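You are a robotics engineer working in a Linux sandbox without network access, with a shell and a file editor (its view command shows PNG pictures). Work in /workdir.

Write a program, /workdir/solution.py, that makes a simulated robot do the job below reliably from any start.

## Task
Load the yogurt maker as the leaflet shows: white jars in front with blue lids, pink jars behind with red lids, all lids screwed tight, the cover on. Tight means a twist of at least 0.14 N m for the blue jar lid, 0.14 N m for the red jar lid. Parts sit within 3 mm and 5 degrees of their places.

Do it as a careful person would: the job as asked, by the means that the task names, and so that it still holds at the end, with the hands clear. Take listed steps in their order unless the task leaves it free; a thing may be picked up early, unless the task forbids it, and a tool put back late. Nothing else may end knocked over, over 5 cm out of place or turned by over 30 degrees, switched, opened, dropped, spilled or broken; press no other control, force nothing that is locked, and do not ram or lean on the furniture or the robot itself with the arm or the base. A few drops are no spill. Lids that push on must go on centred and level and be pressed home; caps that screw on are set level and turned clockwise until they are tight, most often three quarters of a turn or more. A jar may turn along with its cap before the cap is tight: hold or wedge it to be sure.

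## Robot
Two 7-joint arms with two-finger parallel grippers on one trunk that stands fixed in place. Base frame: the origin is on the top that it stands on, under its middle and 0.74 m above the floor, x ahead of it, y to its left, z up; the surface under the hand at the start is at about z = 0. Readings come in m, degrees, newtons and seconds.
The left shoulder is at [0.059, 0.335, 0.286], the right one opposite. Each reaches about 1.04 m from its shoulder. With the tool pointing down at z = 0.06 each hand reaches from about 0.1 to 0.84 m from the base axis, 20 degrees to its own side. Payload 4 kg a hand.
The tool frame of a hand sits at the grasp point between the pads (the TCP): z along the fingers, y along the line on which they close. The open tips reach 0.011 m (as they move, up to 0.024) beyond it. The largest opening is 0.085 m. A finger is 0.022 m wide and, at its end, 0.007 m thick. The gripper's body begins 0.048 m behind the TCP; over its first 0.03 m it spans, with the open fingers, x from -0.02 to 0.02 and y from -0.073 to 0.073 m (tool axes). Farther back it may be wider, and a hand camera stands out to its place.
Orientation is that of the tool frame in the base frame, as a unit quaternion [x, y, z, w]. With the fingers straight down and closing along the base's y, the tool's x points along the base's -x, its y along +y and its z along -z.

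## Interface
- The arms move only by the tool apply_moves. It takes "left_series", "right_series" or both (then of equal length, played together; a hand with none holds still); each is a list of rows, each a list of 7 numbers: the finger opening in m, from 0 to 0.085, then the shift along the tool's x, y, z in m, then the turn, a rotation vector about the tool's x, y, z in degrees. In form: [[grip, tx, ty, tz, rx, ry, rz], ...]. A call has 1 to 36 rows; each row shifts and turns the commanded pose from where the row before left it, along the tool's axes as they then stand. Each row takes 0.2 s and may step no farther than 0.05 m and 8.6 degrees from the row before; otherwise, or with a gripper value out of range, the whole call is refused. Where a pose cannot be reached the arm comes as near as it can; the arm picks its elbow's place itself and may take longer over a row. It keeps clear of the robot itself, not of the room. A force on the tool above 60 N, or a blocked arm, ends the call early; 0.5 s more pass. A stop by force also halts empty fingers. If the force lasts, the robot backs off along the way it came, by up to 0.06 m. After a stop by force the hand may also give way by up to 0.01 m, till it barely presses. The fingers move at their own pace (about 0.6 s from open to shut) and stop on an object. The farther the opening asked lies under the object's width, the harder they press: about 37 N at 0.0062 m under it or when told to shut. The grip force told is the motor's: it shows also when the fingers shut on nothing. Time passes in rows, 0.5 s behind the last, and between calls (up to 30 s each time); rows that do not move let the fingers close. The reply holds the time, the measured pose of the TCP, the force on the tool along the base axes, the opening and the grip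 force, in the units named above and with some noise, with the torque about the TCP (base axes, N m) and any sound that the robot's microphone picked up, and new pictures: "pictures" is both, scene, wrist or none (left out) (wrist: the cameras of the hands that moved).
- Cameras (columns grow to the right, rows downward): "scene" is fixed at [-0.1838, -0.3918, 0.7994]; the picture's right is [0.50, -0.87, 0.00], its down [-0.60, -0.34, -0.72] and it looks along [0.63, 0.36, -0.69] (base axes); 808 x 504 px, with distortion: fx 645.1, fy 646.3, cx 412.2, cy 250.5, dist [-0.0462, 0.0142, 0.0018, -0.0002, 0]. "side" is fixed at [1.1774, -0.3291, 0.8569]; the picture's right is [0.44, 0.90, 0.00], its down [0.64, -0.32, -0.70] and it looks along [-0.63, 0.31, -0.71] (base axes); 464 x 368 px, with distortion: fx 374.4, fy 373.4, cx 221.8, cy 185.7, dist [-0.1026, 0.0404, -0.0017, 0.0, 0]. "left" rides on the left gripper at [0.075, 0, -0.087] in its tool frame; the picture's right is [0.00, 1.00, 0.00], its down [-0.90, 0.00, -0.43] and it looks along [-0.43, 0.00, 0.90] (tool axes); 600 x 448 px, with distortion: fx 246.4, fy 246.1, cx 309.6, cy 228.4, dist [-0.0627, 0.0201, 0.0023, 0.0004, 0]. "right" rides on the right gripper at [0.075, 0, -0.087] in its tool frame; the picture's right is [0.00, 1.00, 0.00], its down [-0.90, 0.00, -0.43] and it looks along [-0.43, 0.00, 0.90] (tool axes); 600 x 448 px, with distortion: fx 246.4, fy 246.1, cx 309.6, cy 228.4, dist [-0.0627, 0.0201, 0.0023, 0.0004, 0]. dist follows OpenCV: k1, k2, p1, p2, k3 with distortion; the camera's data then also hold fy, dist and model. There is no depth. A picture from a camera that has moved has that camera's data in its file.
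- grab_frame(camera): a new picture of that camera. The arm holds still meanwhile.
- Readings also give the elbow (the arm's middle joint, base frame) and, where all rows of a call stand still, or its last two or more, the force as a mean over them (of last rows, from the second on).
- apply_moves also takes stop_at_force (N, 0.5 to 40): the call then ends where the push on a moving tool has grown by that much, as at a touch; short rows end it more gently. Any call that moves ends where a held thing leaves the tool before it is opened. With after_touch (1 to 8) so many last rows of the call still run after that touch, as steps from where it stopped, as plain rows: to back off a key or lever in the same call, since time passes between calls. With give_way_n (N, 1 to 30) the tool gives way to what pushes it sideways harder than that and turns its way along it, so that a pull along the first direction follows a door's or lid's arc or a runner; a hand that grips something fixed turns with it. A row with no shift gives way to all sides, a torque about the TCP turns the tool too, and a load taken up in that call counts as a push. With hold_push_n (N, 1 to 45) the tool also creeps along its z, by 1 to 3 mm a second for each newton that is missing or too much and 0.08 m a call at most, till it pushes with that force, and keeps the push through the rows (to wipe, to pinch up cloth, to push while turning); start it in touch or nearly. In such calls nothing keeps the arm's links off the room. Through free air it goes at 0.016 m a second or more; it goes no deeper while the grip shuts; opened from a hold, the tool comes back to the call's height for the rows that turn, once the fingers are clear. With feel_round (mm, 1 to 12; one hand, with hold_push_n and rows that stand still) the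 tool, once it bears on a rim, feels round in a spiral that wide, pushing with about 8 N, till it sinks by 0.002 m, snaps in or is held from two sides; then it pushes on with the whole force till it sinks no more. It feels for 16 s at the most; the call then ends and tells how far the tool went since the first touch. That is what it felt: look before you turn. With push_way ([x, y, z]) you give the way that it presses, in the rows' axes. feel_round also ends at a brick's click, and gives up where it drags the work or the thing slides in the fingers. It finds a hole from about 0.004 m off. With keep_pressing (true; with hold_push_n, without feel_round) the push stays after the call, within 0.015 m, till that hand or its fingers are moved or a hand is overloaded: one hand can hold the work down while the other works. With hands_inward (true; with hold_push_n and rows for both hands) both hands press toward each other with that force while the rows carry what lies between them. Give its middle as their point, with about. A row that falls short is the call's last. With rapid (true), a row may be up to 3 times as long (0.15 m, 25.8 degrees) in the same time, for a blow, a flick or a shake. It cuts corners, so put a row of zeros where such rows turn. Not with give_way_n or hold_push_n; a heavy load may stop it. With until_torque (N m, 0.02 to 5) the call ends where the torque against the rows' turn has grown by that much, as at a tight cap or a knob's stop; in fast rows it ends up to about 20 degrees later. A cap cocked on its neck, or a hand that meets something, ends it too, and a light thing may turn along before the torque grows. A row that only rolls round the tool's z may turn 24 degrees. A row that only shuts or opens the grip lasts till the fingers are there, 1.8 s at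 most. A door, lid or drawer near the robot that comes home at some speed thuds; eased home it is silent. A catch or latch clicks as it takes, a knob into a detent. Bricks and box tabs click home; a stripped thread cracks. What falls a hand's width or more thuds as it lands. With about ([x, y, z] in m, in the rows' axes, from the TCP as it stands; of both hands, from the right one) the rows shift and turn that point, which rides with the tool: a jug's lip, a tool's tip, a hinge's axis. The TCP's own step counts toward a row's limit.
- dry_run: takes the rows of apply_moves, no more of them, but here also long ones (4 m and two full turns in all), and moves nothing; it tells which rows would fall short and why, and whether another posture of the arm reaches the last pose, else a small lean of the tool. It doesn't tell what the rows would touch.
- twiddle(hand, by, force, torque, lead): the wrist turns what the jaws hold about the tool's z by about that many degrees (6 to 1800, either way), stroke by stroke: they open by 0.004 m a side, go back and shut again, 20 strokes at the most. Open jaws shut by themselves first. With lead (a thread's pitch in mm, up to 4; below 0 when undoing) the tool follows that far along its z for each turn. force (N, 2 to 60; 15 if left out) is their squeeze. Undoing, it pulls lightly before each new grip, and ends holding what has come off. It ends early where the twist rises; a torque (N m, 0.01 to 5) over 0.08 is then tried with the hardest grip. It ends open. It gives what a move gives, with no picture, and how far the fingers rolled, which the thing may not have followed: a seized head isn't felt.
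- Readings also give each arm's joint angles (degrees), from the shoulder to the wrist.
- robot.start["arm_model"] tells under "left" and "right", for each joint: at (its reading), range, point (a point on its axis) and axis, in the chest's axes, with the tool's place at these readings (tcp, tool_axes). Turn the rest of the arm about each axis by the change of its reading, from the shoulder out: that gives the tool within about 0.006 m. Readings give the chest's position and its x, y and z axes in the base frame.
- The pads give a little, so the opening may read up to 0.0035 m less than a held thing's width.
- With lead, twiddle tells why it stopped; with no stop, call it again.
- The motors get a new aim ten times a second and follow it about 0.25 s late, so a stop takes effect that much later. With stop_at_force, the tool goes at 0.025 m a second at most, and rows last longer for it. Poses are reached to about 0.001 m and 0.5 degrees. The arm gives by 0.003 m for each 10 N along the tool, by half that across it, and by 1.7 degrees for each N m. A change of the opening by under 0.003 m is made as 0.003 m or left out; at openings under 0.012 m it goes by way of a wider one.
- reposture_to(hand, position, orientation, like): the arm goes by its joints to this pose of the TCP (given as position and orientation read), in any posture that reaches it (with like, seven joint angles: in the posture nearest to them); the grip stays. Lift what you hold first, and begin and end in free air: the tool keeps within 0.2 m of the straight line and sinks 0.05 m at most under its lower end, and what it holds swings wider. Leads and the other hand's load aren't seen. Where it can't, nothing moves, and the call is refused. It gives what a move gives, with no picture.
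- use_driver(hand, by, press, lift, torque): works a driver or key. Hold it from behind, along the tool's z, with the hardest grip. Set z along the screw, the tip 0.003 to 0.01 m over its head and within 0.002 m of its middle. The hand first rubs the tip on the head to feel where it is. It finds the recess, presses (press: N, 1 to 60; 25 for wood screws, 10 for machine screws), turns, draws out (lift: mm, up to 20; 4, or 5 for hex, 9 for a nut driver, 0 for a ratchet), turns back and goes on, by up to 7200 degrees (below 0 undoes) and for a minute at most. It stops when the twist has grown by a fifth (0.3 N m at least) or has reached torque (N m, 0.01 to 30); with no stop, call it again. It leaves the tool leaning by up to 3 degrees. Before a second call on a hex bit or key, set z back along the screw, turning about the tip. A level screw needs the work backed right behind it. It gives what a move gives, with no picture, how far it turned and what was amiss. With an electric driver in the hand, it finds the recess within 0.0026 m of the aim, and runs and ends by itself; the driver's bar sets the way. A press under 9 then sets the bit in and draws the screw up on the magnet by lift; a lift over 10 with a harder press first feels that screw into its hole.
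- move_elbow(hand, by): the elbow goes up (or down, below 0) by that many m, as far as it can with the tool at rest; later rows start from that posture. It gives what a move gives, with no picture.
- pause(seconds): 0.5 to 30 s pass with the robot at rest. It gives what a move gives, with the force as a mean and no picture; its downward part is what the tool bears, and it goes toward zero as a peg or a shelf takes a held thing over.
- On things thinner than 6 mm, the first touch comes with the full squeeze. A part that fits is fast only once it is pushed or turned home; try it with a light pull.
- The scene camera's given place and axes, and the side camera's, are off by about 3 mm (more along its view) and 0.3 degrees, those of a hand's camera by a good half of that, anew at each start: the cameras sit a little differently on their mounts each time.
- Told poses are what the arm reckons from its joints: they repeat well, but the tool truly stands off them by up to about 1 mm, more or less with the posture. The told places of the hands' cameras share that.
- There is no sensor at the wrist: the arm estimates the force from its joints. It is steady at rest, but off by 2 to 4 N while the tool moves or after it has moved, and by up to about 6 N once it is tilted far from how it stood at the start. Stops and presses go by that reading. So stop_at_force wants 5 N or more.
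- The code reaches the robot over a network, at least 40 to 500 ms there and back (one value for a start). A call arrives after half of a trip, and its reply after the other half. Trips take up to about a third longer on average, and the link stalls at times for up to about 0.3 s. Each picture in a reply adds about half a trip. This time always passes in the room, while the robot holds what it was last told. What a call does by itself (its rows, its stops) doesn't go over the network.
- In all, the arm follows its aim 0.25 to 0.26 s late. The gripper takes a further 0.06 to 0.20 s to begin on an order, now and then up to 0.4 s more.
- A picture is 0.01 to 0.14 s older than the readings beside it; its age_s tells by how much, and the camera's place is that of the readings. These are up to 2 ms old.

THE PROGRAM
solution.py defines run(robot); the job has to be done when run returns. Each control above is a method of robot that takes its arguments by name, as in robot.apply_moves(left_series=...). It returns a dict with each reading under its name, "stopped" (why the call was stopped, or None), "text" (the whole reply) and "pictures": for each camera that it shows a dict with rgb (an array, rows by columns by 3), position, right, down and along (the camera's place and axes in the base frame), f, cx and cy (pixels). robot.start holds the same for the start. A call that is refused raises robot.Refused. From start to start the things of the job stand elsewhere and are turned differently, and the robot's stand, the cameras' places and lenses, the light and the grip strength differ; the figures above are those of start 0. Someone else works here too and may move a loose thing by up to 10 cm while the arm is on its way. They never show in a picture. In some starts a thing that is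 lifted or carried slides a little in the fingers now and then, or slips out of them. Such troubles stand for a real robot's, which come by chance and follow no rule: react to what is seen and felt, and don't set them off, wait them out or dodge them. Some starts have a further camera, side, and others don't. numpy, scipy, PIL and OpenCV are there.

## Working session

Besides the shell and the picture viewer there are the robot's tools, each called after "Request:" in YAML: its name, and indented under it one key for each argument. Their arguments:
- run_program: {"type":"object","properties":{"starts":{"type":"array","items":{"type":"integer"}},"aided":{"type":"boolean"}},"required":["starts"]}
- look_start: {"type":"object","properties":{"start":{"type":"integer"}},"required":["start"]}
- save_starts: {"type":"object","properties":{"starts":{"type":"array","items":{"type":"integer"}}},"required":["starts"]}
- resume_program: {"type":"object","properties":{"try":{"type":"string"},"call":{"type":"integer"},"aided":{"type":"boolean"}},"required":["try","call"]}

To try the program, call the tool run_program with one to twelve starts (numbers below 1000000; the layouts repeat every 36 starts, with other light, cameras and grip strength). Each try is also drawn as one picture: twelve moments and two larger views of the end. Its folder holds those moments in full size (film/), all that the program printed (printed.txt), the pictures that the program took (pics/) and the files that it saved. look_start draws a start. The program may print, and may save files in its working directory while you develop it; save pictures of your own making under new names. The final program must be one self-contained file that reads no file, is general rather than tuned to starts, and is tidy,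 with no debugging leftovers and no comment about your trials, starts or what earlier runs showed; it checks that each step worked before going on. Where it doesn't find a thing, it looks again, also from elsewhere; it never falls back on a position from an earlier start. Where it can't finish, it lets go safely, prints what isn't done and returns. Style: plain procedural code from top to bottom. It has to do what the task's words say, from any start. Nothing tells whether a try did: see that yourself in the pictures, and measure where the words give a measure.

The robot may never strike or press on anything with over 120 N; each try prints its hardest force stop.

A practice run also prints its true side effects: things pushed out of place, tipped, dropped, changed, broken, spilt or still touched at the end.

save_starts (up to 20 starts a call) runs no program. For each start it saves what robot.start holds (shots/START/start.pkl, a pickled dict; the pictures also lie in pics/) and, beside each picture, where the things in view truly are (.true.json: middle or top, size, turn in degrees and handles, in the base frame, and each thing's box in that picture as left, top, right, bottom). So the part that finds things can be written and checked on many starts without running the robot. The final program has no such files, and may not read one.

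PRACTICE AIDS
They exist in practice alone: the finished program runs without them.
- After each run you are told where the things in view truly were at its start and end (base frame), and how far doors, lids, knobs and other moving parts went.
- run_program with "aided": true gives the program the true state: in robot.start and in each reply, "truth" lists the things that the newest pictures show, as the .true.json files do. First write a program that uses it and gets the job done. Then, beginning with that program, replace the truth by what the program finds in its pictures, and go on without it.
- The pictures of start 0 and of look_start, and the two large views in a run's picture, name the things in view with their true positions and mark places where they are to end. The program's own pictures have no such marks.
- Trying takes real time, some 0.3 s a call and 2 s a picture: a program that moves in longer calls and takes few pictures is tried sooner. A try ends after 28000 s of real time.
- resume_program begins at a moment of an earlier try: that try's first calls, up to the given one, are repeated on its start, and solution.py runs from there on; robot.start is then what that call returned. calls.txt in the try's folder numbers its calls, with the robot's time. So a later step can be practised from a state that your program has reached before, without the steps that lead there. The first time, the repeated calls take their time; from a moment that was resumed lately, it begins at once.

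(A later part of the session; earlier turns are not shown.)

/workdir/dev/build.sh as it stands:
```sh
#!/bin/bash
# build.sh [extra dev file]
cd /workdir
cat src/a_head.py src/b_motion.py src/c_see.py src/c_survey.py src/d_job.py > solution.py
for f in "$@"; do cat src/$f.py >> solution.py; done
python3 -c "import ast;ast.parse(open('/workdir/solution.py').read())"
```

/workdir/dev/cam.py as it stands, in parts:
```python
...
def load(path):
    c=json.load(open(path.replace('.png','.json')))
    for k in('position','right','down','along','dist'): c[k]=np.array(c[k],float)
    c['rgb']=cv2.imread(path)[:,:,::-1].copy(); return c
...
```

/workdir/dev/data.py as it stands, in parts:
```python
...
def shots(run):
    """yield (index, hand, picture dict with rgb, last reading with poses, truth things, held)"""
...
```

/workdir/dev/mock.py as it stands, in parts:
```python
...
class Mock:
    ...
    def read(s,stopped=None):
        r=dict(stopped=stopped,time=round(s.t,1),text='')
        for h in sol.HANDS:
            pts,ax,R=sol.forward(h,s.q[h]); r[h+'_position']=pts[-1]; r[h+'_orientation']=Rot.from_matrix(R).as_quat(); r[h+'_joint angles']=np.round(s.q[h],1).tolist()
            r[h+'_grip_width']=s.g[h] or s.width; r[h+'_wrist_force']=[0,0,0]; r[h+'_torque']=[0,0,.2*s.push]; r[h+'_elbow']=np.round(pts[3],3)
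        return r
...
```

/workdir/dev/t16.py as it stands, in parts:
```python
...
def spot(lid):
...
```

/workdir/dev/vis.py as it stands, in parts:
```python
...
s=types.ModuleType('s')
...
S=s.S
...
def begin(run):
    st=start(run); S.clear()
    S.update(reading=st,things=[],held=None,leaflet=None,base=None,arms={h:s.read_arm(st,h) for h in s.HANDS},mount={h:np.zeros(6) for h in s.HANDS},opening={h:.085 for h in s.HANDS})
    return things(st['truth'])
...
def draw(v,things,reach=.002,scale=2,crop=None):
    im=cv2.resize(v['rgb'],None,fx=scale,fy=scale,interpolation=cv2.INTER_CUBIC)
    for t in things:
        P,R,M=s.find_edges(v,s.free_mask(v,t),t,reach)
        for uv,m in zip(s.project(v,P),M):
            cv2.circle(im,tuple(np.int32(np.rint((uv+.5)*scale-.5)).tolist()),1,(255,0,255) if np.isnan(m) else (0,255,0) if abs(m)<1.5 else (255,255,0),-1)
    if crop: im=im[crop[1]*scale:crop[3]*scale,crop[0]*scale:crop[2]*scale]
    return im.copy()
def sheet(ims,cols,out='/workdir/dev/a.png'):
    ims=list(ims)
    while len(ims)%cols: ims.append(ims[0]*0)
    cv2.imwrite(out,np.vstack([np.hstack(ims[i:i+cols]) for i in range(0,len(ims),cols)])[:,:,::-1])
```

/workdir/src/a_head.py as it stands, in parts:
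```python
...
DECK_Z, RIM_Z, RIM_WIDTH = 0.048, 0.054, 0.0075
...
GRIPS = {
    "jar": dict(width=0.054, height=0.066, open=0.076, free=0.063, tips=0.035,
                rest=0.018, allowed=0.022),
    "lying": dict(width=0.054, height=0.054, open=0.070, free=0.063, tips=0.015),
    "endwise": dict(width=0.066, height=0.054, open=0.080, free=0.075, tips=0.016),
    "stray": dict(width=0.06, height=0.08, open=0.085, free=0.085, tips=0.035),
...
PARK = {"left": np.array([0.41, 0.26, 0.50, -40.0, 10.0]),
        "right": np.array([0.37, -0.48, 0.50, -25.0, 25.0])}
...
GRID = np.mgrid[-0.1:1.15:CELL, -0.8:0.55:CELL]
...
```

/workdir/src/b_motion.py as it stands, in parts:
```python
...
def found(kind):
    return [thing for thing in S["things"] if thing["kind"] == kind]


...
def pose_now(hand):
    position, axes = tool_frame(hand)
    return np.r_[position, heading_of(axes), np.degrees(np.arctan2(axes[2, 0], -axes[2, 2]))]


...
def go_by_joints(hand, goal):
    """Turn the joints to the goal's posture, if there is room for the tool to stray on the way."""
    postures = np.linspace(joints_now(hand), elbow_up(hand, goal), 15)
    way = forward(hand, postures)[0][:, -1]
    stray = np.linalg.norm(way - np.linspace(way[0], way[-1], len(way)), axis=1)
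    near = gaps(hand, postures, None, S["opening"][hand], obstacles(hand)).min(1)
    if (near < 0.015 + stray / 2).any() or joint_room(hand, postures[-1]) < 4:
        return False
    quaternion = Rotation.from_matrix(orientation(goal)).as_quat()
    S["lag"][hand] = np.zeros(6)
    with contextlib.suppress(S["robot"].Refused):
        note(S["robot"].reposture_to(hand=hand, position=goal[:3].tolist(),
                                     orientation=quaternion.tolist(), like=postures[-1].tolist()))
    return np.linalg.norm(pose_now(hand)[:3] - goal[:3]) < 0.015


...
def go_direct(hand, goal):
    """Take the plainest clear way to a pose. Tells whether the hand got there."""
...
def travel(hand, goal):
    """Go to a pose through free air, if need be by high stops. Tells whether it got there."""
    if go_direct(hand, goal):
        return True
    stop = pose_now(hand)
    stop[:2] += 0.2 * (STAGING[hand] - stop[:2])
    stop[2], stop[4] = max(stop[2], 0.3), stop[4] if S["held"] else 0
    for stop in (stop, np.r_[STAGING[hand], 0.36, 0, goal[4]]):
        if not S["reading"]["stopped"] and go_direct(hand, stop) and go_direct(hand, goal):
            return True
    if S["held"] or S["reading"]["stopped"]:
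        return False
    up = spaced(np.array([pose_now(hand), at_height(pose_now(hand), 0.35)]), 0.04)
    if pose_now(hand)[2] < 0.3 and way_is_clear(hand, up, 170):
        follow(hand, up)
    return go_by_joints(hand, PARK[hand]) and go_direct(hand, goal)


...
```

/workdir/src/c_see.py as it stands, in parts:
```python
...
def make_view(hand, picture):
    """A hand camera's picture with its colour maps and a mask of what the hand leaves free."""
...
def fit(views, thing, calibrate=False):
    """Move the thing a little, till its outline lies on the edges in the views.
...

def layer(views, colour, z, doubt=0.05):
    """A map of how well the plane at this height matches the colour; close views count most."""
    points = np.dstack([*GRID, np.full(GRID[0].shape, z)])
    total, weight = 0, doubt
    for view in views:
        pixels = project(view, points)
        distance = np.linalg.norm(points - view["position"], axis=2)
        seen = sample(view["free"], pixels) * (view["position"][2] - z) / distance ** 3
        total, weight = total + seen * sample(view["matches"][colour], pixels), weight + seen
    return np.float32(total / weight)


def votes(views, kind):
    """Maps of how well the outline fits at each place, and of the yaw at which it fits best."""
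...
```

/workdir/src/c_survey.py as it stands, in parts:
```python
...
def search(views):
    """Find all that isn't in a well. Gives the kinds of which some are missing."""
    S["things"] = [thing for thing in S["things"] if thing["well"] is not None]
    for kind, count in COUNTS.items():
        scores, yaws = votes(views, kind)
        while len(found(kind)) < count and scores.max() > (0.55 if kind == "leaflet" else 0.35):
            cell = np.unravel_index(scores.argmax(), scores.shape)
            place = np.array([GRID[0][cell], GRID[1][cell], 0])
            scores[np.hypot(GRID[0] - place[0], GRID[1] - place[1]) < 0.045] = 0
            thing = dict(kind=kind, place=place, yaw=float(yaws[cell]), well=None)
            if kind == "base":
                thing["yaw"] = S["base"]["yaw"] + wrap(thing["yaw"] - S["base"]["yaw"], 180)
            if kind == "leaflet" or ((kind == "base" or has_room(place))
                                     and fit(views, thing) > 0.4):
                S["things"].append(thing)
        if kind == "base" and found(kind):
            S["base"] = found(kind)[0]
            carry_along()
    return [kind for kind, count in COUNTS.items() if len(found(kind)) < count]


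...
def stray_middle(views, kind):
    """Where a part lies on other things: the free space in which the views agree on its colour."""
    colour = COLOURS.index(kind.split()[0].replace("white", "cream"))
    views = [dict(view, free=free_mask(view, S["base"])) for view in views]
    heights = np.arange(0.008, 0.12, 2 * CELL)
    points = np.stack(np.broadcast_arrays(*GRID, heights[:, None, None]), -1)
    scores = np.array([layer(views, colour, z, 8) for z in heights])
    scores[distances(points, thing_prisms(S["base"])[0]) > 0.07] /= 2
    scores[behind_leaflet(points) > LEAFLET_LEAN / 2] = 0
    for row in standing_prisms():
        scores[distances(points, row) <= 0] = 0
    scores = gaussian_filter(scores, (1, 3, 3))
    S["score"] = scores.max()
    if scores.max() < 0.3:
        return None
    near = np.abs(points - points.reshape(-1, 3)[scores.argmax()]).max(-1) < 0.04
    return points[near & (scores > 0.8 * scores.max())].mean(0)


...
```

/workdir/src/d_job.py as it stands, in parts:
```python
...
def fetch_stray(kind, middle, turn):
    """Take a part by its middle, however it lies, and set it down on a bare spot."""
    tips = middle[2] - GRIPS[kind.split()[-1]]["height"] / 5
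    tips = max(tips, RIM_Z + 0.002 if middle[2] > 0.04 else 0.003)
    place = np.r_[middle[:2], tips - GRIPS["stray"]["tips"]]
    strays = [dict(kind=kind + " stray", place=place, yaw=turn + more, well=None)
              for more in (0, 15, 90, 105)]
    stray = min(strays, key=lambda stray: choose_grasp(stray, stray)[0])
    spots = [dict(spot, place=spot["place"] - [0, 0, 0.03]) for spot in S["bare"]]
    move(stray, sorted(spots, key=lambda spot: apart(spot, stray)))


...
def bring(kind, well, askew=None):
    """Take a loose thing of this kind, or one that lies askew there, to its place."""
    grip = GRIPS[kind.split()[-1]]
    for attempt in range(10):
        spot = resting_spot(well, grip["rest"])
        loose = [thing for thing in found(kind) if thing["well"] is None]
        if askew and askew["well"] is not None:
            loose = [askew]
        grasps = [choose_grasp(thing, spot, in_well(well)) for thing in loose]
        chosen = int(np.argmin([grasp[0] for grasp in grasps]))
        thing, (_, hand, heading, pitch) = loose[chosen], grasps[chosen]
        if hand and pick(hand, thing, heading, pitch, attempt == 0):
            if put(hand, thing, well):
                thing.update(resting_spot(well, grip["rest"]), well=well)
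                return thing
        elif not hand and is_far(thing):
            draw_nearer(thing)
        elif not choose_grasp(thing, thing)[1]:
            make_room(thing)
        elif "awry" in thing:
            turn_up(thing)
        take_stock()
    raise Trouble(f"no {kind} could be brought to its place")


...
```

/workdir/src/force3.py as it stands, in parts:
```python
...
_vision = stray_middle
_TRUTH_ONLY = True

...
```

```bash
cd /workdir; python3 - <<'EOF'
p='src/b_motion.py'; t=open(p).read()
t=t.replace('''    return go_by_joints(hand, PARK[hand]) and go_direct(hand, goal)
''','''    return any(go_by_joints(hand, stop) and go_direct(hand, goal)
               for stop in (pose_now(hand), PARK[hand]))
''').replace("if (near < 0.015 + stray / 2).any() or","if (near < np.minimum(0.015 + stray / 2, 0.06)).any() or")
open(p,'w').write(t)
EOF
time timeout 550 python3 dev/t29.py | cut -c1-700
```

```text
(10, 40, 1, [])
(1, 40, 0, [])
(29, 38, 0, [('r', [0.36, 0.22, 0.16, -42.39, 30.0], [73, 61, 0, 39, 26, 93, -117]), 'stray 0.14 gap -0.06 ob28 room 36', 'stray 0.01 gap -0.06 ob28 room 41'])
(14, 38, 1, [('l', [0.25, -0.48, 0.35, -76.73, 55.28], [57, 47, -45, 63, -114, -31, 139]), 'stray 0.29 gap -0.01 ob27 room 17', 'stray 0.29 gap -0.01 ob28 room -8'])
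(30, 39, 0, [('r', [0.17, 0.13, 0.35, 102.27, 45.01], [55, 1, -1, 114, 129, -41, -101]), 'stray 0.28 gap 0.00 ob28 room 36', 'stray 0.31 gap -0.01 ob27 room 29'])
(12, 40, 0, [])
real	0m18.530s
user	0m35.363s
sys	0m0.085s
```

```bash
cd /workdir; awk -F'[][ ]' '$2>=500' runs/039_start86/events.txt | grep -v "lower\|search" | cut -c1-130 | head -70
```

```text
[504 t991] STRAY white jar None
[504 t991] TRUE white jar [0.374, -0.136, 0.068] 104 err None
[510 t1013] PICK True white jar stray right 15 0 0.0571 
[533 t1058] TOPPLED [ 0.299 -0.016  0.   ] 191
[534 t1059] PICK False white jar lying right 52 0 0.0764 AWRY
[537 t1070] confirm white jar lying True q0.57 [ 0.2992 -0.0161  0.    ] err [-0.8 -2.1  9. ] TILT 90
[539 t1074] confirm white jar lying True q0.67 [ 0.2991 -0.0161  0.    ] err [-0.9 -2.1  9. ] TILT 90
[542 t1080] PICK True white jar lying right 371 0 0.0536 AWRY
[550 t1098] confirm white jar lying True q0.96 [0.2517 0.0923 0.    ] err [ 0.7 -0.7 10. ] TILT 90
[553 t1103] confirm white jar lying True q0.87 [0.2518 0.0925 0.    ] err [ 0.8 -0.5 10. ] TILT 90
[556 t1110] PICK True white jar lying right 165 -35.0 0.0528 AWRY
[564 t1125] turned over right [0.252 0.092 0.105]
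[581 t1158] confirm white jar True q0.80 [0.2518 0.0913 0.    ] err [ 0.8 -0.7  0. ]
[583 t1163] confirm white jar True q0.90 [0.2515 0.0908 0.    ] err [ 0.5 -1.2  0. ]
[586 t1169] PICK True white jar right 68 0 0.0536 
[589 t1174] confirm base True q0.68 [ 0.4529 -0.1625  0.    ] err [-0.1 -2.5  0. ] yaw 0.5
[594 t1184] PUT True white jar 2 off [0. 0.] yaw 21.8
[597 t1192] confirm white jar True q0.65 [ 0.2268 -0.1208  0.    ] err [ 0.8 -0.8  0. ]
[599 t1197] confirm white jar True q0.88 [ 0.2273 -0.1212  0.    ] err [ 1.3 -1.2  0. ]
[602 t1203] PICK True white jar left 300 0 0.0536 
[606 t1208] DROP white jar
[620 t1231] confirm white jar True q0.62 [0.1028 0.0512 0.    ] err [ 0.8 -0.8  0. ]
[622 t1235] confirm white jar True q0.90 [0.1019 0.0501 0.    ] err [-0.1 -1.9  0. ]
[625 t1241] PICK True white jar right 52 0 0.054 
[627 t1245] confirm base True q0.72 [ 0.4531 -0.1618  0.    ] err [ 0.1 -1.8  0. ] yaw 0.6
[632 t1254] PUT True white jar 1 off [0. 0.] yaw -0.4
[635 t1265] drew nearer white jar [ 1.015 -0.613  0.   ]
[650 t1298] drew nearer white jar [ 1.016 -0.614  0.   ]
[666 t1332] drew nearer white jar [ 1.016 -0.614  0.   ]
[681 t1364] drew nearer white jar [ 1.016 -0.613  0.   ]
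[721 t1428] STRAY white jar None
[721 t1428] TRUE white jar [0.378, -0.142, 0.067] 69 err None
[726 t1449] PICK True white jar stray left 270 0 0.08 
[749 t1492] TOPPLED [ 0.283 -0.099  0.   ] 76
[750 t1494] PICK False white jar lying left 322 0 0.0764 AWRY
[752 t1502] confirm white jar lying endwise True q0.73 [ 0.2828 -0.099   0.    ] err [-0.2  0.  11. ] TILT 90
[754 t1506] confirm white jar lying endwise True q0.55 [ 0.2811 -0.0982  0.    ] err [-1.9  0.8 11. ] TILT 90
[757 t1512] PICK True white jar lying endwise left -14 0 0.0655 AWRY
[763 t1526] made room for white jar lying endwise
[781 t1557] TOPPLED [0.252 0.093 0.   ] 345
[782 t1558] PICK False white jar lying right 68 0 0.0764 AWRY
[785 t1569] confirm white jar lying True q0.93 [0.2527 0.0938 0.    ] err [ 0.7 -1.2 11. ] TILT 90
[787 t1573] confirm white jar lying True q0.93 [0.2522 0.0934 0.    ] err [ 0.2 -1.6 11. ] TILT 90
[790 t1579] PICK True white jar lying right 345 0 0.0528 AWRY
[799 t1599] confirm white jar lying False q0.33 [0.1318 0.1773 0.    ] err [ 0. 14.  2.] TILT 90
[800 t1600] PICK False white jar lying right 180 55.0 0.0701 AWRY
[800 t1600] turned over right [0.134 0.175 0.   ]
[818 t1635] TOPPLED [0.134 0.159 0.   ] 1
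[819 t1636] PICK False white jar lying right 52 0 0.076 AWRY
[823 t1647] confirm white jar lying True q0.89 [0.134  0.1602 0.    ] err [-0.  -0.8  2. ] TILT 90
[825 t1650] confirm white jar lying True q0.89 [0.1338 0.1598 0.    ] err [-0.2 -1.2  2. ] TILT 90
[828 t1657] PICK True white jar lying right 1 0 0.0536 AWRY
[836 t1675] confirm white jar lying False q0.25 [0.2096 0.1332 0.    ] err [ 5. 18. 11.] TILT 90
[837 t1676] PICK False white jar lying right 165 55.0 0.0708 AWRY
[837 t1676] turned over right [0.212 0.136 0.   ]
[854 t1709] TOPPLED [0.207 0.116 0.   ] 345
[855 t1710] PICK False white jar lying right 75 0 0.0764 AWRY
[858 t1721] confirm white jar lying True q0.93 [0.2072 0.1161 0.    ] err [ 0.2 -1.9 11. ] TILT 90
[860 t1725] confirm white jar lying True q0.91 [0.2068 0.1163 0.    ] err [-0.2 -1.7 11. ] TILT 90
[863 t1731] PICK True white jar lying right 345 0 0.0532 AWRY
[873 t1752] confirm white jar lying True q0.93 [0.2909 0.0965 0.    ] err [-0.1 -1.5 11. ] TILT 90
[875 t1756] confirm white jar lying True q0.76 [0.2916 0.0962 0.    ] err [ 0.6 -1.8 11. ] TILT 90
[878 t1763] PICK True white jar lying right 150 -35.0 0.0532 AWRY
[886 t1777] turned over right [0.291 0.095 0.105]
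[902 t1807] confirm white jar True q0.80 [0.2911 0.0947 0.    ] err [ 1.1 -1.3  0. ]
[904 t1812] confirm white jar True q0.93 [0.2908 0.0947 0.    ] err [ 0.8 -1.3  0. ]
[907 t1818] PICK True white jar right 60 0 0.0532 
[912 t1826] DROP white jar
[926 t1847] TOPPLED [0.413 0.074 0.   ] 41
[927 t1848] PICK False white jar lying left 0 0 0.076 AWRY
```

```bash
cd /workdir; cat > dev/t30.py <<'EOF'
import sys; sys.path.insert(0,'/workdir/dev')
from vis import *
run='/workdir/runs/039_start86'; begin(run); L=pickle.load(open(run+'/log.pkl','rb'))['log']
own=[x for x in shots(run) if x[0]<=620][-7:-1]
S.update(mount=L[621]['mount'],things=[dict(t) for t in L[621]['things']]); S['base']=s.found('base')[0]
V=[]
for i,h,p,last,T,held in own: S['reading']=last; V.append(s.make_view(h,p))
J=[t for t in S['things'] if t['kind']=='white jar']; sc,_=s.votes(V,'white jar')
for t in J:
    c=np.unravel_index(np.hypot(s.GRID[0]-t['place'][0],s.GRID[1]-t['place'][1]).argmin(),sc.shape)
    print(t['place'],t['well'],sc[c[0]-2:c[0]+3,c[1]-2:c[1]+3].max(),s.fit(V,dict(t)),[round(float(s.fit([v],dict(t))),2) for v in V])
sheet([draw(v,J,scale=1)[::1,::1] for v in V][:6],3); im=cv2.imread('/workdir/dev/a.png'); cv2.imwrite('/workdir/dev/a.png',cv2.resize(im,None,fx=.7,fy=.7,interpolation=cv2.INTER_AREA))
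EOF
python3 dev/t30.py
```

```text
[ 0.49 -0.24  0.02] 2 0.23903368 0.5194805194805194 [nan, 0.59, nan, 0.8, 0.57, 0.33]
[0.1  0.05 0.  ] None 0.69156647 0.8916666666666667 [0.93, nan, 0.93, 1.0, nan, nan]
[ 1.02 -0.61  0.  ] None 0.40320635 0.43333333333333335 [nan, nan, nan, nan, 0.43, nan]
```

View /workdir/dev/a.png

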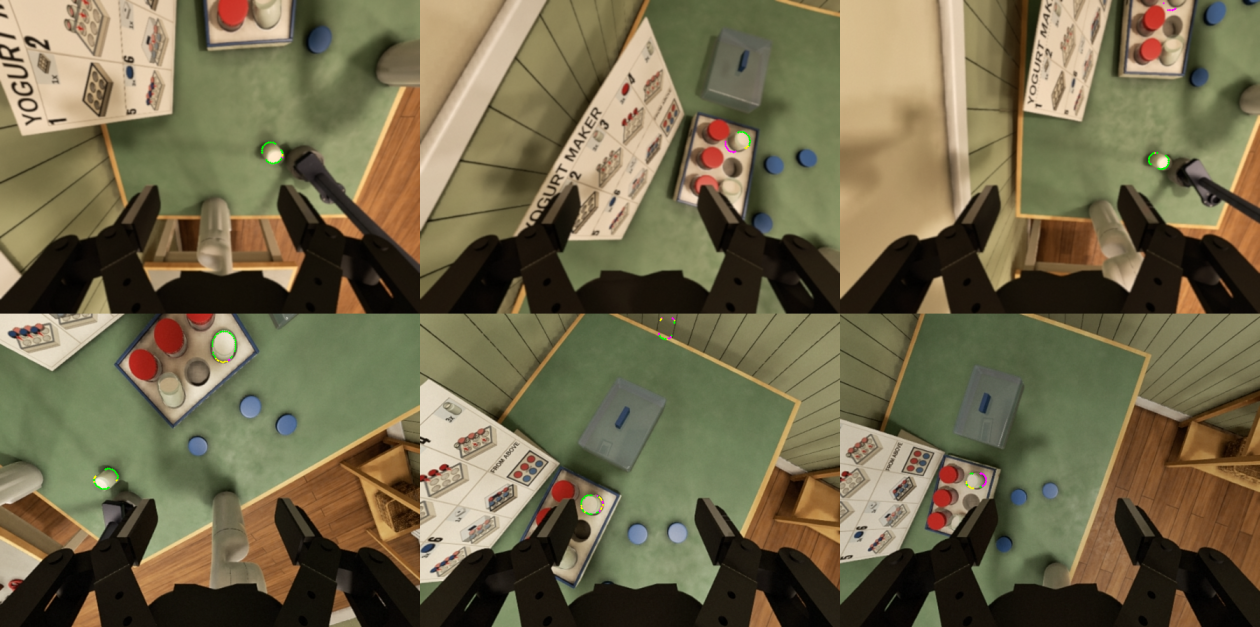

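```bash
cd /workdir; cat > dev/t31.py <<'EOF'
import sys,os,re; os.environ['OMP_NUM_THREADS']='1'; os.environ['OPENBLAS_NUM_THREADS']='1'; sys.path.insert(0,'/workdir/dev')
from vis import *
cv2.setNumThreads(1)
_layer=s.layer
def one(run):
    begin(run); L=pickle.load(open(run+'/log.pkl','rb'))['log']
    n=int(re.search(r'\[(\d+) t\d+\] search',open(run+'/events.txt').read())[1]); V=[]; T={}
    for i,h,p,last,TT,held in shots(run):
        if i>n: break
        if i: S['reading']=last; V.append(s.make_view(h,p))
    T=L[n+1]['things']; out={}
    for d in (.05,.5,1.):
        s.layer=lambda v,c,z:_layer(v,c,z,d)
        for kind in s.COUNTS:
            S['things']=[]; S['base']=dict(yaw=0); sc,_=s.votes(V,kind); true=[]
            for t in T:
                if t['kind']==kind:
                    D=np.hypot(s.GRID[0]-t['place'][0],s.GRID[1]-t['place'][1]); true.append(sc[D<.012].max())
            for t in T: sc[np.hypot(s.GRID[0]-t['place'][0],s.GRID[1]-t['place'][1])<(.2 if t['kind'] in('base','leaflet') else .045)]=0
            out[d,kind]=(min(true),sc.max())
    return out
from multiprocessing import Pool
runs=sorted(glob.glob('/workdir/runs/03[1389]_*')); R=Pool(2).map(one,runs)
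for kind in s.COUNTS:
    print(kind.ljust(10),*['| d%.2f true %s false %s'%(d,np.sort([r[d,kind][0] for r in R])[:2],np.sort([r[d,kind][1] for r in R])[-2:]) for d in(.05,.5,1.)])
EOF
time timeout 570 python3 dev/t31.py
```

```text
leaflet    | d0.05 true [0.62 0.65] false [0.53 0.58] | d0.50 true [0.58 0.6 ] false [0.48 0.53] | d1.00 true [0.55 0.55] false [0.43 0.48]
base       | d0.05 true [0.48 0.49] false [0.24 0.26] | d0.50 true [0.46 0.47] false [0.23 0.24] | d1.00 true [0.44 0.45] false [0.22 0.22]
cover      | d0.05 true [0.53 0.54] false [0.38 0.39] | d0.50 true [0.47 0.48] false [0.36 0.37] | d1.00 true [0.41 0.42] false [0.35 0.36]
red lid    | d0.05 true [0.57 0.6 ] false [0.26 0.3 ] | d0.50 true [0.53 0.55] false [0.2  0.23] | d1.00 true [0.48 0.5 ] false [0.15 0.2 ]
blue lid   | d0.05 true [0.63 0.64] false [0.37 0.38] | d0.50 true [0.59 0.6 ] false [0.29 0.29] | d1.00 true [0.55 0.56] false [0.24 0.24]
pink jar   | d0.05 true [0.63 0.64] false [0.4 0.4] | d0.50 true [0.58 0.6 ] false [0.31 0.31] | d1.00 true [0.54 0.54] false [0.25 0.25]
white jar  | d0.05 true [0.6 0.6] false [0.5  0.53] | d0.50 true [0.53 0.56] false [0.39 0.4 ] | d1.00 true [0.47 0.53] false [0.34 0.35]
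real	6m9.826s
user	10m50.873s
sys	0m12.605s
```

```bash
cd /workdir; python3 - <<'EOF'
p='src/c_see.py'; t=open(p).read()
t=t.replace('''def layer(views, colour, z, doubt=0.05):
    """A map of how well the plane at this height matches the colour; close views count most."""
''','''def layer(views, colour, z, doubt=0.5):
    """A map of how well the plane at this height matches the colour.

    Close views count most, and the doubt counts against what is seen only from afar.
    """
''')
open(p,'w').write(t)
p='src/c_survey.py'; t=open(p).read()
t=t.replace('(0.55 if kind == "leaflet" else 0.35)','(0.5 if kind == "leaflet" else 0.34)').replace('''    S["score"] = scores.max()
''','')
open(p,'w').write(t)
p='src/d_job.py'; t=open(p).read()
t=t.replace('''    """Take a part by its middle, however it lies, and set it down on a bare spot."""
    tips = middle[2] - GRIPS[kind.split()[-1]]["height"] / 5
    tips = max(tips, RIM_Z + 0.002 if middle[2] > 0.04 else 0.003)
''','''    """Take a part, however it lies, and set it down on a bare spot.

    Seen from above its middle seems higher than it is, so the fingertips go well below that.
    """
    tips = max(middle[2] - 0.022, RIM_Z + 0.002 if middle[2] > RIM_Z else 0.003)
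''').replace("for attempt in range(10):","for attempt in range(14):")
open(p,'w').write(t)
EOF
grep -n "0.34\|0.35" src/c_survey.py src/c_see.py | head; sed -i 's/_TRUTH_ONLY = True/_TRUTH_ONLY = False/' src/force3.py; time python3 dev/mock.py 2>&1 | cut -c1-200 | awk '{print $1,$4,$5,$12,$13,$14,$15,$16,$17,$18,$19,$20}' | column -c 200
```

```text
src/c_survey.py:29:        while len(found(kind)) < count and scores.max() > (0.5 if kind == "leaflet" else 0.34):
src/c_survey.py:105:    return int(letters - blank > 0.08 and socket < 0.15) - int(socket > 0.35 and letters < 0.2)
src/c_see.py:23:               pale * ramp(warm, 0.46, 0.35) * not_wood,
src/c_see.py:24:               ramp(cool - warm, 0.06, 0.14) * ramp(light, 0.6, 0.35),bash: column: command not found

real	1m58.379s
user	3m53.805s
sys	0m0.111s
```

```bash
cd /workdir; python3 dev/mock.py > dev/o.txt 2>&1; grep -c . dev/o.txt; grep "\[\|Stop" dev/o.txt | cut -c1-260; dev/build.sh; awk 'length>100{print FILENAME": "FNR}' solution.py; wc -l solution.py
```

```text
36
12 cpu 5 sim 1057 rep 13 el 3 ey 0.337  ['LIMIT left [ 87.  35.  72. 117. -65.  17.  32.] [0.562 0.078 0.218]'] 
26 cpu 5 sim 1074 rep 15 el 3 ey 0.347  ['LIMIT left [ 83.  38.  74. 114. -68.  22.  35.] [0.582 0.1   0.223]'] 
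1548 solution.py
```

```bash
cd /workdir; dev/build.sh log; cat dev/sum.sh
```

```text
#!/bin/bash
# per run: lids (strokes, height, twist/n), feel events
for r in "$@"; do echo -n "$(basename $r): "; awk '/ turn /{ if($6==16) n++; else {m++; s+=$10}} /run down to/{h=$6} /TIGHT/{printf "%d|%s|%.2f/%d ", n,substr(h,4),s/m,m; n=0;m=0;s=0} /FEEL/{f=f" "$4 ":" substr(($4=="cover")?$6:$7,4)} END{print " feel" f}' $r/events.txt; done
```

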